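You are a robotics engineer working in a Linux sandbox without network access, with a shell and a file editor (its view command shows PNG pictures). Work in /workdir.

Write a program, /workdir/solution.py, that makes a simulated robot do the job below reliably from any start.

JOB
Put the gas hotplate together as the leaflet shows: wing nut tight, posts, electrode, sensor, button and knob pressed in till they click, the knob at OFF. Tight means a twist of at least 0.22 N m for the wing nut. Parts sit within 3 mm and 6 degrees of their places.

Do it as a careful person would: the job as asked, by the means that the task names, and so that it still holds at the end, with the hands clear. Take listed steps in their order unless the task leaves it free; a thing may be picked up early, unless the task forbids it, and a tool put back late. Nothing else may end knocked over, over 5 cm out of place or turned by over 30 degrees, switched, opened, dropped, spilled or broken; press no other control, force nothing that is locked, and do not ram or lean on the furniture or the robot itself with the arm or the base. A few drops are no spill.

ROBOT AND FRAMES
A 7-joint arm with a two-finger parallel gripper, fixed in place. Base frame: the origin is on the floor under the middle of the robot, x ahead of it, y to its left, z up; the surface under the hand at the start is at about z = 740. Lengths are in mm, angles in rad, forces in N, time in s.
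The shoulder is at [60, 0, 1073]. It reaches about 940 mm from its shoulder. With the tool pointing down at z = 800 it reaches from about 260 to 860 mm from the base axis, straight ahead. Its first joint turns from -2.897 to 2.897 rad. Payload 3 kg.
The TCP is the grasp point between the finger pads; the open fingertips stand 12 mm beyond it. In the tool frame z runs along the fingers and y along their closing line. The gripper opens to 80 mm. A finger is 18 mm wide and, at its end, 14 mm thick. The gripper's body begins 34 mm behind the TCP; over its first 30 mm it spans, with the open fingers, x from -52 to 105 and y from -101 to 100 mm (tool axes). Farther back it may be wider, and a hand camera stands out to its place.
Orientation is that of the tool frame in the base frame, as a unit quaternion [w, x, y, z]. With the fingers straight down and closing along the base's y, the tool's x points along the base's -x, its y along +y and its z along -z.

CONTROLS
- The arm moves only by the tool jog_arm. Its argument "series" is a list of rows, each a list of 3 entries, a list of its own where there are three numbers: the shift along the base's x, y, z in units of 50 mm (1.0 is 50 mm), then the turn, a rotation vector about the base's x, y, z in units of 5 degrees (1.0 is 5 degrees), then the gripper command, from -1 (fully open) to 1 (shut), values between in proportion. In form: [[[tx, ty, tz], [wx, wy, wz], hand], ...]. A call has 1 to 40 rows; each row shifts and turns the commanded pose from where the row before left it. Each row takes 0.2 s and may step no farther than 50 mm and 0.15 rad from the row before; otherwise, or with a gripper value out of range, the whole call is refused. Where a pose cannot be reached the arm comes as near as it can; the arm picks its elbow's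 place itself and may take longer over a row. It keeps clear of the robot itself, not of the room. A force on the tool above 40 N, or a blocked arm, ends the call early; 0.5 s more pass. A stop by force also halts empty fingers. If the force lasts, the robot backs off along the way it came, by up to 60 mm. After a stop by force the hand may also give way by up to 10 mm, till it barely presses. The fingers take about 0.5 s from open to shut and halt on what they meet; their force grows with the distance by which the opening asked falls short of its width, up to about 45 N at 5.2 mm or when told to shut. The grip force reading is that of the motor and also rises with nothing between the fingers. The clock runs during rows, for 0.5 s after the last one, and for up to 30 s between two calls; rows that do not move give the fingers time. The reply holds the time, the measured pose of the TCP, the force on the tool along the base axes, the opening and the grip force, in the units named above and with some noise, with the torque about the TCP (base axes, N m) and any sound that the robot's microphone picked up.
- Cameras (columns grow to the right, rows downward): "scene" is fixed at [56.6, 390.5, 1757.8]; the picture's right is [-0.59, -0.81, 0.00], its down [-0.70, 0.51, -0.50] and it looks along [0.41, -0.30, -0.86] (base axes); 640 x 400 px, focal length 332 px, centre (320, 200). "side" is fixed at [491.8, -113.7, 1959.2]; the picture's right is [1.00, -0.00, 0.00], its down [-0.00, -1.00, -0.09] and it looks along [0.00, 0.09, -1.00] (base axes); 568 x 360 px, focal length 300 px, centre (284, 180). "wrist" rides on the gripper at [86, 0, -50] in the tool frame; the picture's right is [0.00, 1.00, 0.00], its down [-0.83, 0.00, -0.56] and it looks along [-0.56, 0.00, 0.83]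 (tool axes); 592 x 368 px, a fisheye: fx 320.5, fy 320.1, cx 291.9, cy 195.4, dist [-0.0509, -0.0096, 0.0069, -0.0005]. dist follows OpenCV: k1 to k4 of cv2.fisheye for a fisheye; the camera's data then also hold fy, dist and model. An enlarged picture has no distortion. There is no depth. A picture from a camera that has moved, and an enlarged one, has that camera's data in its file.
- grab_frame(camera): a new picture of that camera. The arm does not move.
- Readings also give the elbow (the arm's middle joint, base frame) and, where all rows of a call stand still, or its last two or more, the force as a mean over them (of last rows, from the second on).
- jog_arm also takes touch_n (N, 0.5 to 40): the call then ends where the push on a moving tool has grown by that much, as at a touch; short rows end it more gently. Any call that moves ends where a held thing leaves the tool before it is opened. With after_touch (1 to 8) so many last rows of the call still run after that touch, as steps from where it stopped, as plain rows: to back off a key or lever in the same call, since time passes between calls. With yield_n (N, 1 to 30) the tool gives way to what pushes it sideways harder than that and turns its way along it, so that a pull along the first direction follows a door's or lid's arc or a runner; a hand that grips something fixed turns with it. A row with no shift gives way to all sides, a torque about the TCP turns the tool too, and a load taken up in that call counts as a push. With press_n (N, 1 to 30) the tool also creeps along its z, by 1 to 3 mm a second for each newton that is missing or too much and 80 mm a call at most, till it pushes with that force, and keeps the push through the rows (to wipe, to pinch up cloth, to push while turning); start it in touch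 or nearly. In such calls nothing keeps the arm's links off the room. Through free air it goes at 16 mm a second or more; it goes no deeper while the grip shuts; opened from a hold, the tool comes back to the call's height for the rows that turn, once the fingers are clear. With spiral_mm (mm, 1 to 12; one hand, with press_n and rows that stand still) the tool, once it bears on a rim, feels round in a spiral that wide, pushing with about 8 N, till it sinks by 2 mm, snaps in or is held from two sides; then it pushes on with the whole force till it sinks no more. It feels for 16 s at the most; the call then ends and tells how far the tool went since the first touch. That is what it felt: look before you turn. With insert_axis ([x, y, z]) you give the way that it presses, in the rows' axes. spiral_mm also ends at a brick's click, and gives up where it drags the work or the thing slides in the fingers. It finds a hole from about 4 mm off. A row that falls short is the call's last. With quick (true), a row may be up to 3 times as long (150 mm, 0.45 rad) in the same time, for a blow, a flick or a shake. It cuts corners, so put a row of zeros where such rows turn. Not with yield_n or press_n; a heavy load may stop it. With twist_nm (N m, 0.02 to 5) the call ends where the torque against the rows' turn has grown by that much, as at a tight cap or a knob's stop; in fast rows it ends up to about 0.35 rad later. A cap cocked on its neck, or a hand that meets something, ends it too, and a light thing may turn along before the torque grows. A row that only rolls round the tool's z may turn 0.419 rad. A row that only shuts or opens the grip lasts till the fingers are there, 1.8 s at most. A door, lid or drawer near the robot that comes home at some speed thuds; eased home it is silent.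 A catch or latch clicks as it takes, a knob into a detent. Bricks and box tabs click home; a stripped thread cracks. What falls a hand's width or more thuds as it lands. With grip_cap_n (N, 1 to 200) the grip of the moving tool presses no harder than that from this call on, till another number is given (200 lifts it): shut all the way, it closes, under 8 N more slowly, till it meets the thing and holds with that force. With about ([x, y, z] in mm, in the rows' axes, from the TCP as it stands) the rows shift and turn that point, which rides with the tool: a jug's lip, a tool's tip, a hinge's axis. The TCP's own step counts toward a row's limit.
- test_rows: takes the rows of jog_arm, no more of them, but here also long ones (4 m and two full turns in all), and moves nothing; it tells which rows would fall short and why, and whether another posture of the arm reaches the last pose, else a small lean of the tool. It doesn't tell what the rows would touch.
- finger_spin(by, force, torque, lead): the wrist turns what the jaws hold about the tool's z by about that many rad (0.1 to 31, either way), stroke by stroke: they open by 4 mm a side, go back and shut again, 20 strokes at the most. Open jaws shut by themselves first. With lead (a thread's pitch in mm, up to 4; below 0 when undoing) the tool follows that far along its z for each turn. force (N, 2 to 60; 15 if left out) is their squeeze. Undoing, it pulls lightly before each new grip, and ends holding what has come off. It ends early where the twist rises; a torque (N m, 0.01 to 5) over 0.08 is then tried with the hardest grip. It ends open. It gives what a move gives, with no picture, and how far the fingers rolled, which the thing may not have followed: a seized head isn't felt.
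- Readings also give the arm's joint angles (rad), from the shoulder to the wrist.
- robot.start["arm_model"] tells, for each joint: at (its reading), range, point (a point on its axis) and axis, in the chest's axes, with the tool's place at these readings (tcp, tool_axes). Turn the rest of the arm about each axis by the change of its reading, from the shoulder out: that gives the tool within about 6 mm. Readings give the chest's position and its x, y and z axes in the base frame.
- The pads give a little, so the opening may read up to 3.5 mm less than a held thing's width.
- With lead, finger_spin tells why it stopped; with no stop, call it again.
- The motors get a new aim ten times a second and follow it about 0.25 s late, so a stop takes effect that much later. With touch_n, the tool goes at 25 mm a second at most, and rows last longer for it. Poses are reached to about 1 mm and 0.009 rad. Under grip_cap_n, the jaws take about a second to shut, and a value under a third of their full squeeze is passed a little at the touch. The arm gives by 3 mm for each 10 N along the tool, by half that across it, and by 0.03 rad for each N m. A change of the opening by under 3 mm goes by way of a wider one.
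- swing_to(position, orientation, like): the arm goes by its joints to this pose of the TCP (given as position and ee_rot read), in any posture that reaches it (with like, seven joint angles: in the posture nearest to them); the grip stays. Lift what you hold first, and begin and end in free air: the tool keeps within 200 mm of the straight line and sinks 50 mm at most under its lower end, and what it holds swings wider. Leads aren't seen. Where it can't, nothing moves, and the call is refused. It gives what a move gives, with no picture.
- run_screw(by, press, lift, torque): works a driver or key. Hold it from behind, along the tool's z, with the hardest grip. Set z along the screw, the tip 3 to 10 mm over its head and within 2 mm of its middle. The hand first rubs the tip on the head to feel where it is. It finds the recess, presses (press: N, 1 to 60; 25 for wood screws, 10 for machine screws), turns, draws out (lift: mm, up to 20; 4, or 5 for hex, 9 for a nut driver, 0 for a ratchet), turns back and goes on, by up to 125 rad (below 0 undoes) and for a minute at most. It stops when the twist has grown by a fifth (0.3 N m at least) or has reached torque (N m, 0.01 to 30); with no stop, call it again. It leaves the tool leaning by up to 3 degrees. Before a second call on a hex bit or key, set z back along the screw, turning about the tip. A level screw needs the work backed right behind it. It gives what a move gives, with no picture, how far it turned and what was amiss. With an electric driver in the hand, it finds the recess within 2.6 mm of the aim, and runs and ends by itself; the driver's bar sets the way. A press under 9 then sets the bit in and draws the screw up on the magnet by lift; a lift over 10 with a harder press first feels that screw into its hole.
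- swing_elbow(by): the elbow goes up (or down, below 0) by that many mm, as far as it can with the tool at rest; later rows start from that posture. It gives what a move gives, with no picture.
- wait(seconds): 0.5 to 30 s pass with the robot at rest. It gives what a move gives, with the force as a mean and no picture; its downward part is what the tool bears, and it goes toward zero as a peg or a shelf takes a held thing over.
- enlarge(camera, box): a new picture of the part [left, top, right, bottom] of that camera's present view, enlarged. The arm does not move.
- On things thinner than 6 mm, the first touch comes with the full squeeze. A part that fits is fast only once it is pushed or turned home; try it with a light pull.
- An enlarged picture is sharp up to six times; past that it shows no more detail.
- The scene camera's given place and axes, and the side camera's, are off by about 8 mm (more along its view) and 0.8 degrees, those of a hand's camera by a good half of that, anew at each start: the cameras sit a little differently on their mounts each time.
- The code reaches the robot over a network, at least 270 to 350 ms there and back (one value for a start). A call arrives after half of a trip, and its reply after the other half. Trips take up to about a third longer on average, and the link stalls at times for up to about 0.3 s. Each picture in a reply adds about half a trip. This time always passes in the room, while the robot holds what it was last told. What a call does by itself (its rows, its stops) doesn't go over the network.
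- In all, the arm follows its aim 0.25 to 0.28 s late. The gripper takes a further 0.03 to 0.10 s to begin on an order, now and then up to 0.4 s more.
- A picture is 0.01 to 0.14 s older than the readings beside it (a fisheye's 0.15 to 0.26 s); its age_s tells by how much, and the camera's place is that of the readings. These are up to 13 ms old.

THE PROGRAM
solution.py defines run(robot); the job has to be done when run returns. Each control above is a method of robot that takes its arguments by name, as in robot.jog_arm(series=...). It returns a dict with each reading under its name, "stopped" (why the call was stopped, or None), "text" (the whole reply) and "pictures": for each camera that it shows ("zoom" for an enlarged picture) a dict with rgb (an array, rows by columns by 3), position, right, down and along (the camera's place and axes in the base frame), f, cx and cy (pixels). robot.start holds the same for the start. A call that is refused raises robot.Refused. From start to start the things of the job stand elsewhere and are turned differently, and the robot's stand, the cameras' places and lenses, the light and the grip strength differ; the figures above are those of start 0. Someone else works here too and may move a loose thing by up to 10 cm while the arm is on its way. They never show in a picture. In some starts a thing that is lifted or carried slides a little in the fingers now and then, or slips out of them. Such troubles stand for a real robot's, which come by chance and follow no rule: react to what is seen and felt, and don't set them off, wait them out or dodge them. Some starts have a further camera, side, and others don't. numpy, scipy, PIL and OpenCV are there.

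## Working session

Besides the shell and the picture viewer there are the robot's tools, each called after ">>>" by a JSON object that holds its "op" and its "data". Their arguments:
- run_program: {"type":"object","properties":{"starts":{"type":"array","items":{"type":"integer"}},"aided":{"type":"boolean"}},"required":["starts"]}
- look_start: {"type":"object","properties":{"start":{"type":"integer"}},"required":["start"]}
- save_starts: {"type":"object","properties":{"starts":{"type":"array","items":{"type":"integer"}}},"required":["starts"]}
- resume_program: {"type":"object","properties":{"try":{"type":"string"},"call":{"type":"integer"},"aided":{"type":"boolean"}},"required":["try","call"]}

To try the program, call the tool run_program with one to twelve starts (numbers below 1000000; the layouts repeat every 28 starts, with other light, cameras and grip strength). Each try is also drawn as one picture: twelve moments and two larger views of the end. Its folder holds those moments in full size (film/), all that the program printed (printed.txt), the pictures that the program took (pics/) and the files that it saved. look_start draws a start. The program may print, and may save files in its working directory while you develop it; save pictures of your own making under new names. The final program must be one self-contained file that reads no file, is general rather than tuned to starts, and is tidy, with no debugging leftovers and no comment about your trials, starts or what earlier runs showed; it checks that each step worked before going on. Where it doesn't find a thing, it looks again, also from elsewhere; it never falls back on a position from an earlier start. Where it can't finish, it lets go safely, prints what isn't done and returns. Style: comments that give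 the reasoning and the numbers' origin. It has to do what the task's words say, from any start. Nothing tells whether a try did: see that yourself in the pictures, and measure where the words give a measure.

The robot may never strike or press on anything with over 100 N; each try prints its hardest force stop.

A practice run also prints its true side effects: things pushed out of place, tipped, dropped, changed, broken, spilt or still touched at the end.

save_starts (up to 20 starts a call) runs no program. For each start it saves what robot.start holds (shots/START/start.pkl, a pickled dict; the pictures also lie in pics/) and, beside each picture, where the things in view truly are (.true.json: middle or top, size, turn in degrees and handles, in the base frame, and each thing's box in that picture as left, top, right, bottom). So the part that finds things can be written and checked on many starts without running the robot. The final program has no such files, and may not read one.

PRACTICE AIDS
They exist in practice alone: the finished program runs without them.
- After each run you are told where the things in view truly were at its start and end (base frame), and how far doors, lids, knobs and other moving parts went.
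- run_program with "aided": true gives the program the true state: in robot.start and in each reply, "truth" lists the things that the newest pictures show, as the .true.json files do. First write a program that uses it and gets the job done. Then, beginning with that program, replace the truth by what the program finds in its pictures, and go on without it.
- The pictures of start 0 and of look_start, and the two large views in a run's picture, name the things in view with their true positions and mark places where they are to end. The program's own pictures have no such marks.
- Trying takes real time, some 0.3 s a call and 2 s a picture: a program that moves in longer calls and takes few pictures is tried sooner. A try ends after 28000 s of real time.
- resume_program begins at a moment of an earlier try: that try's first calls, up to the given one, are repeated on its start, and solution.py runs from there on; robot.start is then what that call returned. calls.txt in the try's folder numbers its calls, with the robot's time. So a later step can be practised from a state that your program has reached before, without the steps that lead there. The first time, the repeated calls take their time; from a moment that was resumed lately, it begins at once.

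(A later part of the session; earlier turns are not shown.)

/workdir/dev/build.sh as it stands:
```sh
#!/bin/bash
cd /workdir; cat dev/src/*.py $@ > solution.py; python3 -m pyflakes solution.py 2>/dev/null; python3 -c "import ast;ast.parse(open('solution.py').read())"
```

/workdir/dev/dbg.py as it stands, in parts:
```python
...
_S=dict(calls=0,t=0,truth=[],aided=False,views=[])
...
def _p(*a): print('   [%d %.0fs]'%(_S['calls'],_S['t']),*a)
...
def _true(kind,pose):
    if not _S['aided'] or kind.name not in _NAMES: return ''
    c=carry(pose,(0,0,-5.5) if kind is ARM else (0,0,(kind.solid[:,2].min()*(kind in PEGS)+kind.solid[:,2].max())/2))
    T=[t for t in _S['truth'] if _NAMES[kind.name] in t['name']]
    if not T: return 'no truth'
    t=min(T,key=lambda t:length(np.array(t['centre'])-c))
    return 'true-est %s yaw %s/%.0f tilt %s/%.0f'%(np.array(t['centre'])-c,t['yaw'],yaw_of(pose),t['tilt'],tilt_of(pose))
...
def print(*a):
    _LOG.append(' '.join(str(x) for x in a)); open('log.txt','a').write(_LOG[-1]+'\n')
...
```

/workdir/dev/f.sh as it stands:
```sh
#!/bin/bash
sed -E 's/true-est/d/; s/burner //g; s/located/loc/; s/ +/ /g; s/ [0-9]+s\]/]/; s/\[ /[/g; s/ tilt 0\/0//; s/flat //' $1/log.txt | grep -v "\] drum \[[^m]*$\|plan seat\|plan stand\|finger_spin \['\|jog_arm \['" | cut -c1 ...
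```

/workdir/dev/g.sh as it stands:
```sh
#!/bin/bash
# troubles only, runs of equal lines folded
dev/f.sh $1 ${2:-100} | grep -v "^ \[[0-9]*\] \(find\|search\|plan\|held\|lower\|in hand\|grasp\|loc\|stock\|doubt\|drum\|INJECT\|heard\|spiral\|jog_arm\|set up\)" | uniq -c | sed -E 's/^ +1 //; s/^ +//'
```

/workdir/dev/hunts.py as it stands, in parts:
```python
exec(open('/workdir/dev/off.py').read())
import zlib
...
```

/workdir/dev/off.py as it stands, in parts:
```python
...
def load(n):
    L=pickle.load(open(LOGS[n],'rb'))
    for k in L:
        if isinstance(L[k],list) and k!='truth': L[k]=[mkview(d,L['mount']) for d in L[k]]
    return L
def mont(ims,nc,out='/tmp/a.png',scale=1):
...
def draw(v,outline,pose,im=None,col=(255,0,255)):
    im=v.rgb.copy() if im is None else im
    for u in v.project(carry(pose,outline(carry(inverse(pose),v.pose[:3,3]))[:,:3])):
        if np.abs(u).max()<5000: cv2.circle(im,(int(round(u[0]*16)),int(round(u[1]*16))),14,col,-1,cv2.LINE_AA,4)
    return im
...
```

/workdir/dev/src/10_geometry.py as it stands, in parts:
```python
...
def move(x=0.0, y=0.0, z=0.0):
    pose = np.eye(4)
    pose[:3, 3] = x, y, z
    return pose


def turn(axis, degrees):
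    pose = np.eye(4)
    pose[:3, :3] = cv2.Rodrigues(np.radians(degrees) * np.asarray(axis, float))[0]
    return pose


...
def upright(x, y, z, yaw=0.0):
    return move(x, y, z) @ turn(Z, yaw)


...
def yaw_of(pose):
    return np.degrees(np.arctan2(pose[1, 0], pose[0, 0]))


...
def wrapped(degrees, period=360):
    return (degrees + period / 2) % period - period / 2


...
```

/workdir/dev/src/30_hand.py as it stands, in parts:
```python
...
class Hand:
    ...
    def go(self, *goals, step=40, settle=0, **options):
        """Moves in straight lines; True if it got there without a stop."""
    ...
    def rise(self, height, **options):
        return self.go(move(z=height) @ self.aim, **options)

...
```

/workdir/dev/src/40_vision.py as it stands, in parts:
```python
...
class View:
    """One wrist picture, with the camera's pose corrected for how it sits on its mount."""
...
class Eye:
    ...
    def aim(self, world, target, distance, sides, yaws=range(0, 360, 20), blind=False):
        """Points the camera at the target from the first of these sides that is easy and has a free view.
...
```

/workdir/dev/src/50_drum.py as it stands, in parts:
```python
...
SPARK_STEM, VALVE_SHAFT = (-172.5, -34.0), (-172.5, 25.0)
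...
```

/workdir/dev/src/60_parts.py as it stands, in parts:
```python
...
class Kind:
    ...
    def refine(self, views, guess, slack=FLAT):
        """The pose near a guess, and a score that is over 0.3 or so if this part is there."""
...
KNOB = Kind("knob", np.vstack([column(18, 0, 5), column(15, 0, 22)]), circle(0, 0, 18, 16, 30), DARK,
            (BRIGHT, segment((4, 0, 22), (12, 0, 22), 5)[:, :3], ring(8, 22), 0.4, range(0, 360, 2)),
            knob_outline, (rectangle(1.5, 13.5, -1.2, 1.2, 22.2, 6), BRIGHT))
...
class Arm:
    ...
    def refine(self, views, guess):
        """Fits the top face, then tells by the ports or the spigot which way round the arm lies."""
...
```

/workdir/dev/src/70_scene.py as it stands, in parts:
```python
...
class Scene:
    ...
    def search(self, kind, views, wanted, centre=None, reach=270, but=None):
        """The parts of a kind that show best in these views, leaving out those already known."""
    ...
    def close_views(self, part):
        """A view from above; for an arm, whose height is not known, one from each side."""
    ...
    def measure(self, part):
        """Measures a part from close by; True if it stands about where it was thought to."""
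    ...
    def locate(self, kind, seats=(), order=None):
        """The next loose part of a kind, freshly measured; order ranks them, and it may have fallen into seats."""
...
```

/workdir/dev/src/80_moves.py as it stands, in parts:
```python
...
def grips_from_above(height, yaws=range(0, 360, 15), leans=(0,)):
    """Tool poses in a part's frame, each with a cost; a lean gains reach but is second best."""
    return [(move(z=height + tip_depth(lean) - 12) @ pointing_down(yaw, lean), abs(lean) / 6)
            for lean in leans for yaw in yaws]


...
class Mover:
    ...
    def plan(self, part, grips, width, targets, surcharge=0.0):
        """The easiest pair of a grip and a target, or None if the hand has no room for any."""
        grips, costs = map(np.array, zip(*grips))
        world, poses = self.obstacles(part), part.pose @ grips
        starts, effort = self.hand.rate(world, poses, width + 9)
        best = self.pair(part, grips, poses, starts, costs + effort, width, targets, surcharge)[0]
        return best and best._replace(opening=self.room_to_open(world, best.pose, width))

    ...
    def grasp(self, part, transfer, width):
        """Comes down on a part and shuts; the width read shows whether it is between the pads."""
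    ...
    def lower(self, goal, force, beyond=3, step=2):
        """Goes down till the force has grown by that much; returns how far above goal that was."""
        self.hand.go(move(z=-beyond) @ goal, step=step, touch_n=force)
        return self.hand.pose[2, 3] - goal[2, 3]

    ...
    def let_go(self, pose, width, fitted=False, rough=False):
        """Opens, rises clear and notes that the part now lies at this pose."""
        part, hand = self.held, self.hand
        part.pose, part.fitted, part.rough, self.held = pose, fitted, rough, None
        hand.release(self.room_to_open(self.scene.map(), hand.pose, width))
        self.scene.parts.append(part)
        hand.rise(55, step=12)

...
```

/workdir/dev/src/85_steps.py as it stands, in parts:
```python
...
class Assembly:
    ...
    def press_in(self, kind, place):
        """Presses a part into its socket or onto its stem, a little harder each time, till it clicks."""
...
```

```bash
cd /workdir; for r in runs/038_*; do echo == $r; dev/g.sh $r 150 | grep -v ": done"; done; for r in runs/03[5-8]_*; do echo == $r;  awk '/located knob/{n++} n>=1' $r/log.txt | awk '/knob: done/{exit} {print}' | cut -c1-140; done
```

```text
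== runs/038_start29
[55] plate at d [-0. 0. 0.] yaw -142.0/38
arm 1: the arm has been moved
[354] finger_spin STOPPED the grip shut on nothing
[356] finger_spin STOPPED the twist at the wrist rose to the torque asked for
[358] travel 5.6
[501] plate d [0.5 0.4 -0.2] yaw -142.0/-142 [-2.8 0.5 0.9] [-0.02, -0.04, 0.06] w 21.7 [([485.0, -259.0, 784.0], -135.0, 0)]
[504] plate d [-0.2 0.5 1.2] yaw -142.0/-142 tilt 5/5 [0.8 2.8 -6.3] [-0.03, -0.08, 0.23] w 21.7 [([485.0, -259.0, 784.0], -135.0, 0)]
[507] plate d [0.3 -0.1 0.8] yaw -142.0/-142 tilt 14/14 [0.4 -0.2 -4.8] [-0.17, 0.08, -0.17] w 22.0 [([485.0, -259.0, 784.0], -135.0, 0)]
[510] plate d [0.5 -0.1 -0.1] yaw -140.0/-139 tilt 21/21 [0.7 -0.9 -4.4] [0.13, -0.13, 0.08] w 21.8 [([485.0, -259.0, 784.0], -135.0, 0)]
[513] plate d [1. 1. 1.3] yaw -136.0/-136 tilt 28/28 [0.3 0.6 -6. ] [0.08, -0.07, 0.0] w 21.8 [([485.0, -259.0, 784.0], -135.0, 0)]
[516] plate d [0.8 0.3 0.9] yaw -135.0/-135 tilt 36/36 [0.2 0.1 -5. ] [0.13, -0.18, -0.02] w 21.8 [([485.0, -259.0, 784.0], -135.0, 0)]
[519] plate d [1. 0.5 0.5] yaw -135.0/-135 tilt 35/36 [-1.5 -0.5 -3.9] [0.2, -0.19, 0.07] w 21.8 [([485.0, -259.0, 784.0], -135.0, 0)]
[522] plate d [0.2 0.9 0.6] yaw -135.0/-135 tilt 31/31 [0.7 1.4 -5.5] [-0.08, 0.61, -0.01] w 21.8 [([485.0, -259.0, 784.0], -135.0, 0)]
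[525] plate d [-0.2 0.2 -0.3] yaw -135.0/-135 tilt 24/23 [3. 1.6 -3.7] [0.05, 0.38, -0.26] w 21.8 [([485.0, -259.0, 784.0], -135.0, 0)]
[528] plate d [-0. -0.8 -0.8] yaw -135.0/-135 tilt 17/17 [2.1 3.5 -4.7] [0.04, 0.49, -0.11] w 21.8 [([485.0, -259.0, 784.0], -135.0, 0)]
[531] plate d [0.1 -0.5 -0.4] yaw -135.0/-135 tilt 10/10 [2.2 1.9 -3.2] [0.13, 0.46, -0.04] w 21.8 [([485.0, -259.0, 784.0], -135.0, 0)]
[534] plate d [0.1 -0.5 -0.8] yaw -135.0/-135 tilt 10/9 [2.1 1.6 -4.6] [0.21, 0.32, -0.03] w 21.8 [([485.0, -259.0, 784.0], -135.0, 0)]
[537] plate d [0.7 -0.2 -0.6] yaw -135.0/-135 tilt 5/4 [0.8 -0.6 -5. ] [0.11, 0.35, -0.34] w 21.8 [([485.0, -259.0, 784.0], -135.0, 0)]
[540] plate d [0.1 0.2 -0.8] yaw -135.0/-135 tilt 1/0 [1.3 1. -2.9] [-0.27, 0.18, -0.16] w 21.8 [([485.0, -259.0, 784.0], -135.0, 0)]
[544] check plate (array([-1.4, 1.3, -2. ]), array([-0. , -0. , -0.3])) d [0.3 0.6 -0.3] yaw -135.0/-135 tilt 1/0
[554] check plate (array([-1.6, 0.9, -0. ]), array([0. , 0. , -0.1])) d [-0.9 0.2 0.7] yaw -135.0/-135
[564] check plate (array([-0.9, 1.3, -0. ]), array([0. , 0. , -0.1])) d [-1.3 -0.4 0.7] yaw -135.0/-135
[583] end cpu 159 mem 246
== runs/038_start37
[56] plate at d [-0.8 0.8 -0. ] yaw 88.0/88
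[139] drag arm cost 9.5 tilt 0 [-9.1 -71.4 -0. ]
[144] press [-1.1 0.1 2.4]
[218] drag arm cost 8.0 tilt 0 [-70.1 16.6 0. ]
[223] press [-1.5 0.1 4.4]
[305] drag arm cost 10.2 tilt 0 [34.3 -16.3 -0. ]
[310] press [-1.8 -0.1 3.9]
[521] finger_spin STOPPED the twist at the wrist rose to the torque asked for
[523] travel 4.9
[671] plate d [0.4 1.6 -0.1] yaw 88.0/-92 [-1.4 -0.2 0.9] [-0.02, 0.1, -0.06] w 22.3 [([692.0, -2.0, 784.0], -89.0, 0)]
[674] plate d [0.5 1.7 1.8] yaw 88.0/-92 tilt 5/5 [-0.5 0.4 -4.8] [0.01, 0.01, 0.04] w 22.3 [([692.0, -2.0, 784.0], -89.0, 0)]
[677] plate d [0.1 0.9 -0.4] yaw 88.0/-92 tilt 14/14 [-0.7 0.4 -5.9] [0.02, -0.01, -0.01] w 22.3 [([692.0, -2.0, 784.0], -89.0, 0)]
[680] plate d [-0.2 1.2 0.1] yaw 89.0/-90 tilt 21/21 [0. 2. -5.7] [0.04, 0.0, 0.0] w 22.3 [([692.0, -2.0, 784.0], -89.0, 0)]
[683] plate d [-0.6 1.8 0.3] yaw 91.0/-89 tilt 27/28 [1.1 0.8 -5.6] [0.2, 0.06, -0.02] w 22.3 [([692.0, -2.0, 784.0], -89.0, 0)]
[686] plate d [0. 1.6 0.9] yaw 91.0/-89 tilt 36/36 [-0.5 1.1 -6.5] [-0.23, -0.08, 0.0] w 22.3 [([692.0, -2.0, 784.0], -89.0, 0)]
[689] plate d [0.1 1.1 -0.3] yaw 91.0/-89 tilt 36/36 [0.4 0.6 -5.5] [0.0, -0.04, 0.03] w 22.3 [([692.0, -2.0, 784.0], -89.0, 0)]
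[692] plate d [-0.2 -0.2 -3.2] yaw 91.0/-89 tilt 31/30 [0.8 3.7 -3.7] [-0.11, 0.29, -0.23] w 22.3 [([692.0, -2.0, 784.0], -89.0, 0)]
[695] plate d [-0.3 -0.3 -3.5] yaw 91.0/-89 tilt 24/23 [-1.1 5.1 -4.2] [-0.11, 0.47, -0.03] w 22.3 [([692.0, -2.0, 784.0], -89.0, 0)]
[698] plate d [-0.1 0.1 -4.2] yaw 91.0/-89 tilt 17/16 [-0.3 3.8 -4.2] [-0.1, 0.38, -0.29] w 22.3 [([692.0, -2.0, 784.0], -89.0, 0)]
[701] plate d [-0.2 0.9 -4.2] yaw 91.0/-89 tilt 10/9 [-1. 3.9 -2.5] [-0.05, 0.51, -0.05] w 22.3 [([692.0, -2.0, 784.0], -89.0, 0)]
[704] plate d [0.2 1. -3.9] yaw 91.0/-89 tilt 10/9 [1. 3.8 -4. ] [0.1, 0.4, -0.15] w 22.3 [([692.0, -2.0, 784.0], -89.0, 0)]
[707] plate d [0.6 1.2 -4.1] yaw 91.0/-89 tilt 5/4 [-1.2 2.2 -4.9] [0.12, 0.39, -0.16] w 22.3 [([692.0, -2.0, 784.0], -89.0, 0)]
[710] plate d [0.2 1.9 -3.7] yaw 91.0/-89 tilt 1/0 [1.3 0.9 -2.7] [0.07, 0.15, -0.22] w 22.3 [([692.0, -2.0, 784.0], -89.0, 0)]
[714] check plate (array([-1.2, 0.2, -2. ]), array([-0. , -0. , -0.2])) d [0.3 0.1 -2.1] yaw 91.0/-88
[733] end cpu 239 mem 264
== runs/038_start38
[55] plate at d [-0. 1.2 -0. ] yaw -138.0/42
[228] drag arm cost 5.8 tilt 0 [-11.5 -3.4 0. ]
[233] press [1.4 0.1 2.1]
[297] drag arm cost 13.3 tilt 35 [-158.7 20.6 0. ]
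[302] press [1.1 -0.8 4. ]
[374] drag arm cost 9.0 tilt 0 [-1.7 -72. -0. ]
[379] press [-0.5 -0.5 2.3]
[391] drag arm cost 8.0 tilt 0 [-39.6 -60.1 0. ]
[396] press [0.3 0.8 3. ]
[408] drag arm cost 7.0 tilt 0 [-16.3 -34.3 0. ]
[413] press [0.1 -0.5 2.3]
wing nut: the part slipped out of the fingers
[498] DROP wing nut hand [-195. 359. 39.] from [-194. 360. 15.]
[500] now [(array([-200., 357., 10.]), 0)]
wing nut: the part slipped out of the fingers
[529] DROP wing nut hand [-199. 356. 40.] from [-199. 356. 15.]
[531] now [(array([-189., 362., 10.]), 0)]
[569] finger_spin STOPPED the twist at the wrist rose to the torque asked for
[571] travel 8.5
[715] plate d [2.2 1.8 0.8] yaw -138.0/-138 [-2.5 0.2 1.6] [0.06, 0.03, -0.14] w 22.3 [([415.0, -401.0, 784.0], -135.0, 0)]
[718] plate d [1.6 1.7 0.5] yaw -138.0/-138 tilt 5/5 [0. 0.3 -6. ] [-0.07, 0.0, -0.05] w 22.3 [([415.0, -401.0, 784.0], -135.0, 0)]
[721] plate d [1.6 0.9 0. ] yaw -138.0/-138 tilt 14/14 [1.3 0. -5.5] [-0.12, 0.11, -0.27] w 22.3 [([415.0, -401.0, 784.0], -135.0, 0)]
[724] plate d [2.6 1.8 2.2] yaw -137.0/-137 tilt 21/21 [-0.8 0. -5.4] [-0.04, 0.08, 0.05] w 22.3 [([415.0, -401.0, 784.0], -135.0, 0)]
[727] plate d [2.6 1.9 -0.2] yaw -135.0/-135 tilt 28/28 [-1.7 -0.1 -5.2] [-0.05, 0.06, 0.06] w 22.3 [([415.0, -401.0, 784.0], -135.0, 0)]
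[730] plate d [2.6 1.6 -0.3] yaw -135.0/-135 tilt 35/36 [0.3 0.2 -6.4] [0.05, -0.08, 0.01] w 22.3 [([415.0, -401.0, 784.0], -135.0, 0)]
[733] plate d [2.2 2. 0.2] yaw -135.0/-135 tilt 35/36 [0.4 1. -5.6] [0.0, -0.1, -0.04] w 22.3 [([415.0, -401.0, 784.0], -135.0, 0)]
[736] plate d [0.7 0.9 -2. ] yaw -134.0/-134 tilt 31/30 [2. 1.3 -3. ] [0.23, 0.31, -0.29] w 22.3 [([415.0, -401.0, 784.0], -135.0, 0)]
[739] plate d [1.3 1.3 -2.1] yaw -135.0/-135 tilt 24/23 [3.5 3. -3.4] [0.16, 0.22, -0.45] w 22.3 [([415.0, -401.0, 784.0], -135.0, 0)]
[742] plate d [1.5 0.6 -2.8] yaw -135.0/-135 tilt 17/16 [2.7 2.3 -2.7] [0.35, 0.32, -0.19] w 22.3 [([415.0, -401.0, 784.0], -135.0, 0)]
[745] plate d [1.8 1.2 -1.8] yaw -135.0/-135 tilt 10/9 [2.7 3.2 -1.9] [0.34, 0.32, -0.19] w 22.3 [([415.0, -401.0, 784.0], -135.0, 0)]
[748] plate d [1.5 1.3 -2.9] yaw -135.0/-135 tilt 10/9 [2.9 2.5 -4.3] [0.28, 0.17, -0.25] w 22.3 [([415.0, -401.0, 784.0], -135.0, 0)]
[751] plate d [1.6 1.6 -2.3] yaw -135.0/-135 tilt 5/4 [0.8 -0.5 -2.3] [0.36, 0.19, -0.2] w 22.3 [([415.0, -401.0, 784.0], -135.0, 0)]
[754] plate d [1.3 1.7 -1.7] yaw -135.0/-135 tilt 1/0 [-2.2 -1.1 -3. ] [0.23, -0.03, 0.07] w 22.3 [([415.0, -401.0, 784.0], -135.0, 0)]
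[758] check plate (array([-0.4, -0.6, -2. ]), array([-0. , -0. , 0.2])) d [1.1 0.6 -1.4] yaw -135.0/-135
[777] end cpu 299 mem 306
== runs/038_start63
[53] plate at d [0.4 1.2 -0. ] yaw 131.0/131
[259] drag arm cost 19.4 tilt 0 [16.9 -17.1 -0. ]
[264] press [0.2 0.5 2.4]
[455] finger_spin STOPPED the grip shut on nothing
[456] finger_spin STOPPED the twist at the wrist rose to the torque asked for
[458] travel 6.8
electrode: the electrode has been moved
[606] plate d [0.4 1. -0. ] yaw 131.0/-49 [0.2 -0.1 0.4] [-0.03, 0.01, -0.09] w 21.9 [([542.0, 344.0, 784.0], -45.0, 0)]
[609] plate d [-0.4 1.3 1.4] yaw 131.0/-49 tilt 5/5 [0.3 1.1 -5.6] [-0.05, -0.04, -0.22] w 21.9 [([542.0, 344.0, 784.0], -45.0, 0)]
[612] plate d [0.1 -0.1 -1.1] yaw 131.0/-49 tilt 14/14 [0.3 1.8 -6. ] [0.04, -0.08, -0.35] w 21.9 [([542.0, 344.0, 784.0], -45.0, 0)]
[615] plate d [-0.8 0.4 1.1] yaw 133.0/-47 tilt 21/21 [-0.8 1.2 -4.6] [0.05, 0.03, -0.01] w 21.9 [([542.0, 344.0, 784.0], -45.0, 0)]
[618] plate d [-0.7 1. 0.5] yaw 135.0/-45 tilt 27/28 [-0.8 0.8 -6.4] [-0.06, -0.05, 0.0] w 21.9 [([542.0, 344.0, 784.0], -45.0, 0)]
[621] plate d [-1.6 1. 0.6] yaw 135.0/-45 tilt 36/36 [0.5 -0.6 -4.9] [-0.15, -0.11, 0.07] w 21.9 [([542.0, 344.0, 784.0], -45.0, 0)]
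[624] plate d [-0.7 1.2 -0.5] yaw 135.0/-45 tilt 35/36 [-0.8 0.8 -5.9] [0.04, 0.04, -0.02] w 21.9 [([542.0, 344.0, 784.0], -45.0, 0)]
[627] plate d [-0.2 0.3 -1.8] yaw 135.0/-45 tilt 31/30 [-0.6 1.3 -2.7] [-0.33, 0.22, -0.14] w 21.9 [([542.0, 344.0, 784.0], -45.0, 0)]
[630] plate d [-0.2 -0.2 -2.4] yaw 136.0/-44 tilt 24/23 [-1.1 0.4 -1.8] [-0.4, 0.26, -0.06] w 21.9 [([542.0, 344.0, 784.0], -45.0, 0)]
[633] plate d [0.8 -0.1 -3.4] yaw 135.0/-45 tilt 17/16 [-2.8 2.7 -2.9] [-0.28, 0.31, -0.29] w 21.9 [([542.0, 344.0, 784.0], -45.0, 0)]
[636] plate d [0.2 0.2 -3.2] yaw 135.0/-45 tilt 10/9 [-3.7 1.7 -2.4] [-0.34, 0.43, 0.0] w 21.9 [([542.0, 344.0, 784.0], -45.0, 0)]
[639] plate d [0.9 0.8 -2.7] yaw 135.0/-45 tilt 10/9 [-3.3 1.7 -4.1] [-0.16, 0.41, -0.17] w 22.1 [([542.0, 344.0, 784.0], -45.0, 0)]
[642] plate d [0.1 0.7 -2.8] yaw 135.0/-45 tilt 5/4 [-1.9 2.7 -4.1] [-0.18, 0.37, -0.29] w 22.1 [([542.0, 344.0, 784.0], -45.0, 0)]
[645] plate d [-0.4 1.6 -1.4] yaw 135.0/-45 tilt 1/0 [-0.3 -1.1 -0.6] [-0.01, 0.07, -0.13] w 22.1 [([542.0, 344.0, 784.0], -45.0, 0)]
[649] check plate (array([-0.6, -1.3, -2. ]), array([0. , 0. , -0.7])) d [0.7 0.8 -1.6] yaw 135.0/-44
[668] end cpu 180 mem 306
== runs/035_start10
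== runs/035_start3
   [651 1562s] located knob [-228.  375.   19.]  no truth
   [651 1562s] grasp knob cost 3.1 tilt 10 open 62 
   [656 1575s] held w 36.2
   [662 1584s] in hand no truth w 36.2
   [663 1587s] lower 5.0 N gap 10.7 [-0.3 -0.2 -0.8] w 36.2
   [664 1592s] heard: snap
   [664 1592s] jog_arm STOPPED stopped in row 7: it sank and bears again, or is held from two sides; the commanded pose is now the measured 
   [664 1592s] jog_arm ['position: [441.4, -14.7, 815.7]', 'wrist_force: [0.0, -0.6, -0.1]', 'mean force: [-0.94, -0.63, 3.49]', 'wrist_torq
   [664 1592s] spiral gap 0.1
   [668 1598s] drum [615.5 -39.3 739.4] -0.67
== runs/035_start7
== runs/035_start9
== runs/036_start30
   [536 1335s] located knob [-230.  376.   19.]  no truth
   [536 1335s] grasp knob cost 2.5 tilt 0 open 62 
   [541 1348s] held w 36.1
   [547 1357s] in hand no truth w 36.1
   [548 1360s] lower 5.0 N gap 10.0 [0.1 0.8 0.6] w 36.1
   [549 1364s] heard: snap
   [549 1364s] jog_arm STOPPED stopped in row 7: it sank and bears again, or is held from two sides; the commanded pose is now the measured 
   [549 1364s] jog_arm ['position: [371.4, -252.2, 815.5]', 'wrist_force: [0.6, -0.5, 0.0]', 'mean force: [-1.1, 1.02, 2.62]', 'wrist_torque
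   [549 1364s] spiral gap 0.5
   [553 1370s] drum [ 477.  -393.2  739.4] -45.07
== runs/036_start32
   [530 1372s] located knob [-186.  316.   18.]  no truth
   [530 1372s] grasp knob cost 2.7 tilt 10 open 62 
   [535 1386s] held w 36.1
   [541 1395s] in hand true-est [0.7 0.4 0.9] yaw -88.0/-180 tilt 0/0 w 36.1
   [542 1398s] lower 5.0 N gap 6.9 [-0.3  0.  -0.7] w 36.1
   [543 1401s] lower 8.0 N gap 0.4 [-1.4 -2.3  1.9] w 36.1
   [544 1402s] heard: snap
   [544 1402s] lower 10.0 N gap -0.5 [-0.6 -2.  -2.4] w 36.1
   [548 1408s] drum [614.5 -89.9 739.7] -0.05
== runs/036_start33
== runs/036_start35
== runs/037_start34
== runs/037_start35
== runs/037_start36
== runs/037_start40
   [314 644s] located knob [-257.  488.   18.]  no truth
   [314 644s] grasp knob cost 1.6 tilt 0 open 62 
   [319 657s] held w 36.3
   [322 664s] INJECT
knob: the part slipped out of the fingers
   [323 667s] DROP knob hand [-155.   33.  149.] from [-257.  488.   15.]
   [325 667s]   now [(array([-159.,   56.,   71.]), 0)]
   [329 674s] drum [632.4 105.4 739.8] 0.87
   [337 686s] find 9 knob 120 3 0.75 [-159.   55.   70.] no truth
   [345 706s] find 10 knob 20 3 0.43 [-160.   56.   70.] no truth
   [345 706s] located knob [-159.   55.   78.]  no truth
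   [345 706s] grasp knob cost 3.3 tilt 1 open 62 
   [349 720s] held w 36.3
   [355 727s] in hand true-est [0.4 0.3 2. ] yaw -89.0/-179 tilt 2/0 w 36.3
   [356 731s] lower 5.0 N gap 7.2 [-1.4  1.8  0. ] w 36.3
   [357 732s] lower 8.0 N gap 7.6 [-2.1  1.   1.9] w 36.3
   [358 736s] jog_arm STOPPED stopped in row 7: it sank and bears again, or is held from two sides; the commanded pose is now the measured o
   [358 736s] jog_arm ['position: [457.6, 129.0, 816.1]', 'wrist_force: [2.3, -0.8, 0.4]', 'mean force: [-2.29, 1.07, 4.53]', 'wrist_torque:
   [358 736s] spiral gap -1.5
   [359 737s] heard: snap
   [359 737s] lower 10.0 N gap -3.3 [-3.4  0.1  8. ] w 36.3
   [363 744s] drum [632.4 105.4 739.8] 0.87
== runs/038_start29
   [474 1199s] located knob [-216.  427.   19.]  no truth
   [474 1199s] grasp knob cost 3.3 tilt 10 open 62 
   [479 1212s] held w 36.4
   [485 1222s] in hand no truth w 36.4
   [486 1225s] lower 5.0 N gap 10.0 [-0.6  0.7  0.8] w 36.4
   [487 1229s] heard: snap
   [487 1229s] jog_arm STOPPED stopped in row 7: it sank and bears again, or is held from two sides; the commanded pose is now the measured 
   [487 1229s] jog_arm ['position: [406.9, -145.6, 816.2]', 'wrist_force: [-0.6, -0.3, -0.3]', 'mean force: [-1.58, 0.79, 2.79]', 'wrist_tor
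   [487 1229s] spiral gap 0.3
   [491 1235s] drum [ 513.4 -286.3  739.3] -45.11
== runs/038_start37
   [644 1579s] located knob [-244.  388.   18.]  no truth
   [644 1579s] grasp knob cost 0.5 tilt 0 open 62 
   [649 1590s] held w 36.2
   [655 1600s] in hand no truth w 36.2
   [656 1603s] lower 5.0 N gap 9.1 [-0.3  0.2 -0.6] w 36.2
   [657 1607s] heard: snap
   [657 1607s] jog_arm STOPPED stopped in row 7: it sank and bears again, or is held from two sides; the commanded pose is now the measured 
   [657 1607s] jog_arm ['position: [555.9, 20.5, 814.9]', 'wrist_force: [-1.2, 0.2, -0.8]', 'mean force: [-1.32, 0.87, 2.79]', 'wrist_torque
   [657 1607s] spiral gap -0.2
   [661 1614s] drum [730.5  -1.9 740.2] 1.32
== runs/038_start38
   [688 1729s] located knob [-240.  446.   19.]  no truth
   [688 1729s] grasp knob cost 2.7 tilt 0 open 62 
   [693 1743s] held w 36.3
   [699 1752s] in hand no truth w 36.3
   [700 1756s] lower 5.0 N gap 7.3 [ 0.2 -0.1  0.2] w 36.3
   [701 1758s] heard: snap
   [701 1758s] lower 8.0 N gap -0.4 [ 1.1  3.8 -2.4] w 36.2
   [705 1765s] drum [ 441.5 -428.2  739.4] -44.61
== runs/038_start63
   [580 1493s] located knob [-209.  401.   18.]  no truth
   [580 1493s] grasp knob cost 0.9 tilt 0 open 62 
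   [585 1504s] held w 36.3
   [591 1517s] in hand no truth w 36.3
   [592 1521s] heard: snap
   [592 1521s] lower 5.0 N gap -0.0 [-0.5  0.2  0.9] w 36.3
   [596 1528s] drum [568.7 370.9 739.6] 45.38
```

```bash
cd /workdir; ls runs/038_start38; cat runs/038_start38/printed.txt | tail -5 | cut -c1-600
```

```text
calls.txt
film
film.png
hunt01.pkl
hunt02.pkl
hunt03.pkl
hunt04.pkl
log.txt
pics
printed.txt
solution.py
still0070.pkl
still0093.pkl
still0111.pkl
still0128.pkl
still0145.pkl
still0172.pkl
still0191.pkl
still0208.pkl
still0242.pkl
still0259.pkl
still0277.pkl
still0317.pkl
still0335.pkl
still0354.pkl
still0422.pkl
still0439.pkl
still0458.pkl
[] drops 2 troubles 2    [777 1871s] end cpu 299 mem 306
```

```bash
cd /workdir; ls runs/038_start38/pics | tail -60 | tr '\n' ' '; sed -n 686,706p runs/038_start38/calls.txt | cut -c1-200; cat $(ls runs/038_start38/pics/*.json | tail -1) | head -c 900
```

```text
772_zoom.json 772_zoom.png 776_wrist.json 776_wrist.png 777_scene.json 777_scene.png 779_wrist.json 779_wrist.png 780_scene.json 780_scene.png 782_wrist.json 782_wrist.png 783_scene.json 783_scene.png 785_wrist.json 785_wrist.png 786_scene.json 786_scene.png 788_wrist.json 788_wrist.png 789_scene.json 789_scene.png 791_wrist.json 791_wrist.png 792_scene.json 792_scene.png 794_wrist.json 794_wrist.png 795_scene.json 795_scene.png 797_wrist.json 797_wrist.png 798_scene.json 798_scene.png 800_wrist.json 800_wrist.png 801_scene.json 801_scene.png 803_wrist.json 803_wrist.png 804_scene.json 804_scene.png 806_wrist.json 806_wrist.png 807_scene.json 807_scene.png 809_wrist.json 809_wrist.png 810_scene.json 810_scene.png 812_wrist.json 812_wrist.png 813_scene.json 813_scene.png 815_wrist.json 815_wrist.png 816_scene.json 816_scene.png 820_zoom.json 820_zoom.png 686 1725.1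 s enlarge
687 1729.1 s swing_to
688 1729.5 s enlarge
689 1734.0 s jog_arm
690 1737.1 s swing_to
691 1737.4 s enlarge
692 1740.7 s jog_arm
693 1742.7 s jog_arm
694 1744.5 s jog_arm
695 1746.2 s jog_arm
696 1749.1 s swing_to
697 1750.2 s jog_arm
698 1752.0 s jog_arm
699 1752.3 s grab_frame
700 1755.7 s jog_arm
701 1757.9 s jog_arm
702 1759.6 s jog_arm
703 1761.4 s jog_arm
704 1764.6 s swing_to
705 1765.1 s enlarge
706 1769.0 s swing_to
{"position": [420.1, -407.9, 1178.7], "right": [-0.8654, 0.501, 0.0028], "down": [0.501, 0.8654, 0.0023], "along": [-0.0012, 0.0033, -1.0], "f": 394.7, "cx": 295.6, "cy": 305.9, "age_s": 0.189}
```

```bash
cd /workdir; cat > /tmp/t9.py <<'E'
exec(open('/workdir/dev/off.py').read())
import re,json,os
ims=[]
for run in ('038_start38','038_start37','038_start29','038_start63'):
    log=open(f'/workdir/runs/{run}/log.txt').read(); n=int(re.search(r'\[(\d+) \d+s\] located knob',log)[1])
    calls=[l.split() for l in open(f'/workdir/runs/{run}/calls.txt') if l[0].isdigit()]
    pics=sorted((f for f in os.listdir(f'/workdir/runs/{run}/pics') if f.endswith('png')),key=lambda f:int(f.split('_')[0]))
    shots=[int(c[0]) for c in calls if c[3] in ('enlarge','grab_frame')]
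    print(run,n,len(pics),len(shots),pics[:4],shots[:4])
    pics=pics[len(pics)-len(shots):]; k=shots.index(n)
    for f in pics[k:k+4]:
        im=np.array(Image.open(f'/workdir/runs/{run}/pics/{f}').convert('RGB')); print(f,im.shape); h=min(im.shape[:2]); x=(im.shape[1]-h)//2
        ims.append(cv2.resize(im[:h,x:x+h],(330,330),interpolation=cv2.INTER_AREA))
mont(ims,4)
E
python3 /tmp/t9.py
```

```text
038_start38 688 210 207 ['000_scene.png', '000_wrist.png', '000_side.png', '003_wrist.png'] [3, 5, 7, 9]
749_zoom.png (592, 592, 3)
753_zoom.png (592, 592, 3)
761_wrist.png (368, 592, 3)
767_zoom.png (592, 592, 3)
038_start37 644 186 183 ['000_scene.png', '000_wrist.png', '000_side.png', '003_wrist.png'] [3, 5, 7, 9]
703_zoom.png (592, 592, 3)
707_zoom.png (592, 592, 3)
715_wrist.png (368, 592, 3)
721_zoom.png (592, 592, 3)
038_start29 474 163 160 ['000_scene.png', '000_wrist.png', '000_side.png', '002_wrist.png'] [2, 4, 6, 8]
529_zoom.png (592, 592, 3)
532_zoom.png (592, 592, 3)
540_wrist.png (368, 592, 3)
546_zoom.png (592, 592, 3)
038_start63 580 171 168 ['000_scene.png', '000_wrist.png', '000_side.png', '002_wrist.png'] [2, 4, 6, 8]
639_zoom.png (592, 592, 3)
642_zoom.png (592, 592, 3)
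650_wrist.png (368, 592, 3)
655_zoom.png (592, 592, 3)
```

View /tmp/a.png

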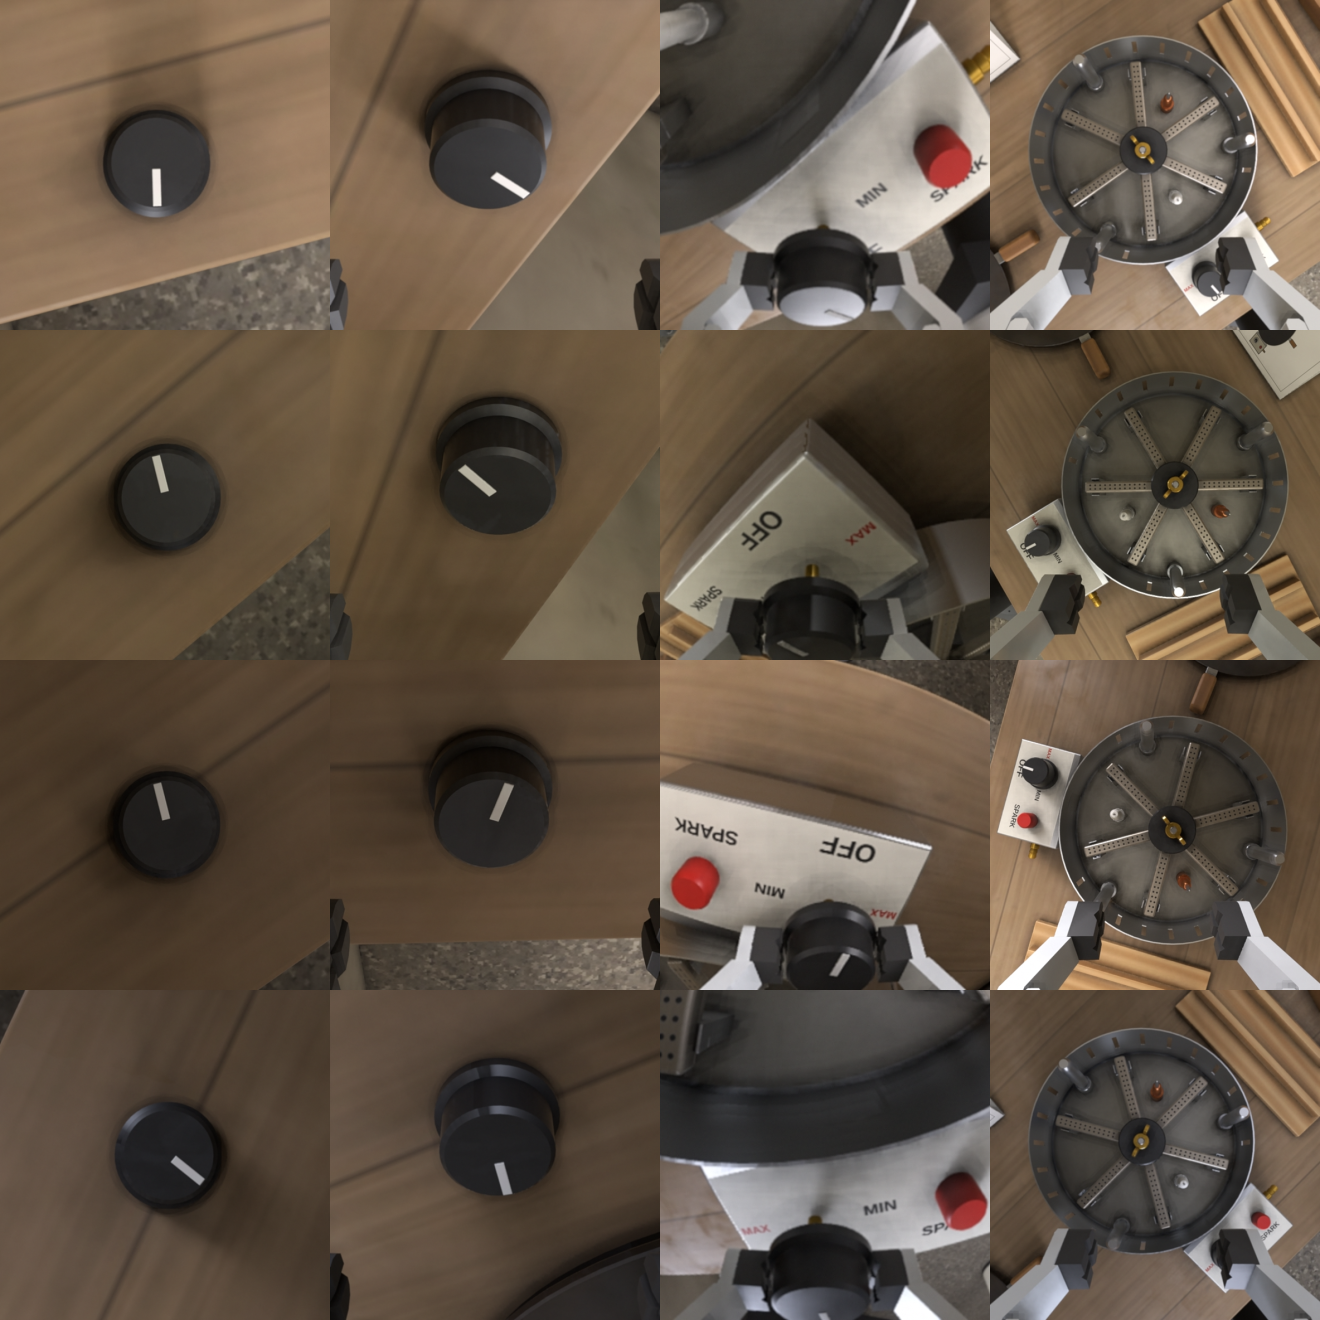

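```bash
cd /workdir; cat > dev/knob.py <<'E'

def _knobtest(job):
    S,M,Hn=job.scene,job.mover,job.hand
    k=S.locate(KNOB)
    for yaw in (0,15,30,45,60,75,90,7,22,37):
        before=yaw_of(k.pose)
        T=M.plan(k,grips_from_above(15,(yaw,yaw+180)),35.8,(move(z=10)@k.pose)[None])
        if T is None: _p('none',yaw); continue
        M.grasp(k,T,35.8); w=Hn.width; Hn.rise(10,step=5); M.lower(T.pose,2,step=3); M.let_go(k.pose,35.8)
        S.measure(k); _p('KNOB grip yaw',yaw,'turned %.1f'%wrapped(yaw_of(k.pose)-before),'w',w)
    job.press_in(KNOB,VALVE_SHAFT)
    for by in (0,6,-12,6):
        if by:
            T=M.plan(k,grips_from_above(15,(0,90,180,270)),35.8,(move(z=5)@k.pose)[None])
            k.rough=True; M.grasp(k,T,35.8); ok=Hn.go(Hn.aim@turn(Z,-by),step=3,settle=2,twist_nm=0.3); _p('turn',by,ok,_S['tq']); M.let_go(k.pose@turn(Z,by),35.8,fitted=True)
        v=S.close_views(k); p,s=KNOB.refine(v,k.pose); k.pose=p; _p('KNOB on shaft off by %.1f'%wrapped(yaw_of(p)-yaw_of(S.drum)-180),'%.2f'%s,_true(KNOB,p))
def leaflet_steps(job): return [('survey',job.look_round),('knobtest',partial(_knobtest,job))]
E
dev/build.sh dev/dbg.py dev/knob.py
```

```text
(no output)
```

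>>> {"op": "run_program", "data": {"starts": [31], "aided": true}}

```text
start 31: the program ran to its end; ended at 389 s after 199 calls; force stops 0; side effects: none; picture: runs/039_start31/film.png
truly, at the start (base frame, mm): gas hotplate drum middle [577.0, -40.0, 784.0], turned -90.0 degrees; burner hub middle [405.0, 172.0, 754.0], turned 153.0 degrees; burner arm middle [402.0, -350.0, 747.0], turned 95.0 degrees; burner arm middle [384.0, -238.0, 747.0], turned 93.0 degrees; burner arm middle [785.0, -260.0, 747.0], turned -163.0 degrees; burner arm middle [796.0, -3.0, 747.0], turned -107.0 degrees; burner arm middle [521.0, -468.0, 747.0], turned 180.0 degrees; burner arm middle [649.0, -250.0, 762.0], turned 105.0 degrees; burner cover middle [397.0, 499.0, 745.0], turned 102.0 degrees; crepe plate middle [633.0, 350.0, 752.0], turned -96.0 degrees; wing nut middle [371.0, 287.0, 749.0], turned -175.0 degrees; plate post middle [593.0, -385.0, 788.0], turned -95.0 degrees; plate post middle [638.0, -389.0, 788.0], turned -95.0 degrees; plate post middle [683.0, -393.0, 788.0], turned -95.0 degrees; spark electrode middle [548.0, -381.0, 776.0], turned -95.0 degrees; flame sensor middle [504.0, -378.0, 776.0], turned -95.0 degrees
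truly, at the end (base frame, mm): gas hotplate drum middle [576.0, -40.0, 784.0], turned -90.0 degrees; burner hub middle [405.0, 172.0, 754.0], turned 153.0 degrees; burner arm middle [402.0, -350.0, 747.0], turned 95.0 degrees; burner arm middle [384.0, -238.0, 747.0], turned 93.0 degrees; burner arm middle [785.0, -260.0, 747.0], turned -163.0 degrees; burner arm middle [796.0, -3.0, 747.0], turned -107.0 degrees; burner arm middle [521.0, -468.0, 747.0], turned 180.0 degrees; burner arm middle [649.0, -250.0, 762.0], turned 105.0 degrees; burner cover middle [397.0, 499.0, 745.0], turned 102.0 degrees; crepe plate middle [633.0, 350.0, 752.0], turned -96.0 degrees; wing nut middle [371.0, 287.0, 749.0], turned -175.0 degrees; plate post middle [593.0, -385.0, 788.0], turned -95.0 degrees; plate post middle [638.0, -389.0, 788.0], turned -95.0 degrees; plate post middle [683.0, -393.0, 788.0], turned -95.0 degrees; spark electrode middle [548.0, -381.0, 776.0], turned -95.0 degrees; flame sensor middle [504.0, -378.0, 776.0], turned -95.0 degrees
[] drops 0 troubles 0    [199 388s] end cpu 73 mem 227
```

```bash
cd /workdir; grep "KNOB\|turn\|none\|knobtest\|heard\|Error" runs/039_start31/log.txt | cut -c1-170
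```

```text
   [50 116s] KNOB grip yaw 0 turned 0.0 w 36.2
   [61 136s] KNOB grip yaw 15 turned 0.3 w 36.1
   [72 156s] KNOB grip yaw 30 turned -0.0 w 36.6
   [83 176s] KNOB grip yaw 45 turned 0.2 w 36.3
   [94 195s] KNOB grip yaw 60 turned -0.0 w 36.1
   [105 214s] KNOB grip yaw 75 turned -0.8 w 36.6
   [116 234s] KNOB grip yaw 90 turned 0.1 w 36.3
   [127 255s] KNOB grip yaw 7 turned 0.1 w 36.2
   [138 275s] KNOB grip yaw 22 turned 0.5 w 36.6
   [149 294s] KNOB grip yaw 37 turned 0.2 w 36.4
   [166 326s] heard: snap
   [171 334s] KNOB on shaft off by -0.2 0.31 no truth
   [176 345s] heard: pop
   [176 345s] turn 6 True [0.0, 0.07, 0.04]
   [180 351s] KNOB on shaft off by 5.2 0.29 no truth
   [185 362s] turn -12 True [0.05, -0.02, -0.02]
   [189 369s] KNOB on shaft off by -6.6 0.32 no truth
   [194 380s] turn 6 True [0.01, 0.0, 0.01]
   [198 386s] KNOB on shaft off by -0.5 0.30 no truth
knobtest: done
```

```bash
cd /workdir; cat > /tmp/t9.py <<'E'
exec(open('/workdir/dev/off.py').read())
import re,json,os
def V(run,f,mount):
    d=json.load(open(f'/workdir/runs/{run}/pics/{f[:-4]}.json')); d['rgb']=np.array(Image.open(f'/workdir/runs/{run}/pics/{f}').convert('RGB'))
    return View(d,mount,types.SimpleNamespace(pose=move(z=5000),width=80))
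def nums(s): return np.array(re.findall(r'-?\d+\.?\d*',s),float)
ims=[]
for run in ('038_start38','038_start37','038_start29','038_start63','036_start30','036_start32','035_start3'):
    log=open(f'/workdir/runs/{run}/log.txt').read(); m=re.search(r'\[(\d+) \d+s\] located knob (\[.*?\])',log); n=int(m[1]); loc=nums(m[2])
    x=nums(re.search(r'drum (\[.*) table',log)[1]); drum=upright(*x[:4]); mount=move(*x[4:7])@turn(x[7:10],1)
    calls=[l.split() for l in open(f'/workdir/runs/{run}/calls.txt') if l[0].isdigit()]
    pics=sorted((f for f in os.listdir(f'/workdir/runs/{run}/pics') if f.endswith('png')),key=lambda f:int(f.split('_')[0]))
    shots=[int(c[0]) for c in calls if c[3] in ('enlarge','grab_frame')]
    pics=pics[len(pics)-len(shots):]; k=shots.index(n); out=[]
    for f in pics[k:k+2]:
        v=V(run,f,mount); p,s=KNOB.refine([v],drum@move(*loc[:2])); out+=['%.1f (%.2f)'%(yaw_of(p),s)]; ims.append(cv2.resize(draw(v,lambda e:KNOB.details[0],p),(300,300)))
    for f in (pics[k+3],pics[-1]):
        v=V(run,f,mount); p,s=KNOB.refine([v],drum@move(*VALVE_SHAFT,60.2)); out+=['off %.1f (%.2f)'%(wrapped(yaw_of(p)-yaw_of(drum)-180),s)]
    print(run,out)
mont(ims,4)
E
python3 /tmp/t9.py
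```

```text
038_start38 ['116.2 (0.36)', '118.0 (0.43)', 'off 7.4 (0.50)', 'off 5.1 (0.78)']
038_start37 ['-22.1 (0.43)', '-22.0 (0.44)', 'off -5.2 (0.57)', 'off -4.4 (0.72)']
038_start29 ['-61.2 (0.34)', '-64.4 (0.45)', 'off -4.8 (0.60)', 'off -4.6 (0.78)']
038_start63 ['33.8 (0.33)', '27.9 (0.33)', 'off -6.9 (0.37)', 'off -3.6 (0.79)']
036_start30 ['149.6 (0.36)', '149.9 (0.42)', 'off 2.8 (0.62)', 'off 3.6 (0.75)']
036_start32 ['-149.0 (0.38)', '-150.1 (0.39)', 'off -1.1 (0.59)', 'off -0.1 (0.74)']
035_start3 ['158.3 (0.36)', '167.0 (0.43)', 'off 2.3 (0.66)', 'off 3.9 (0.77)']
```

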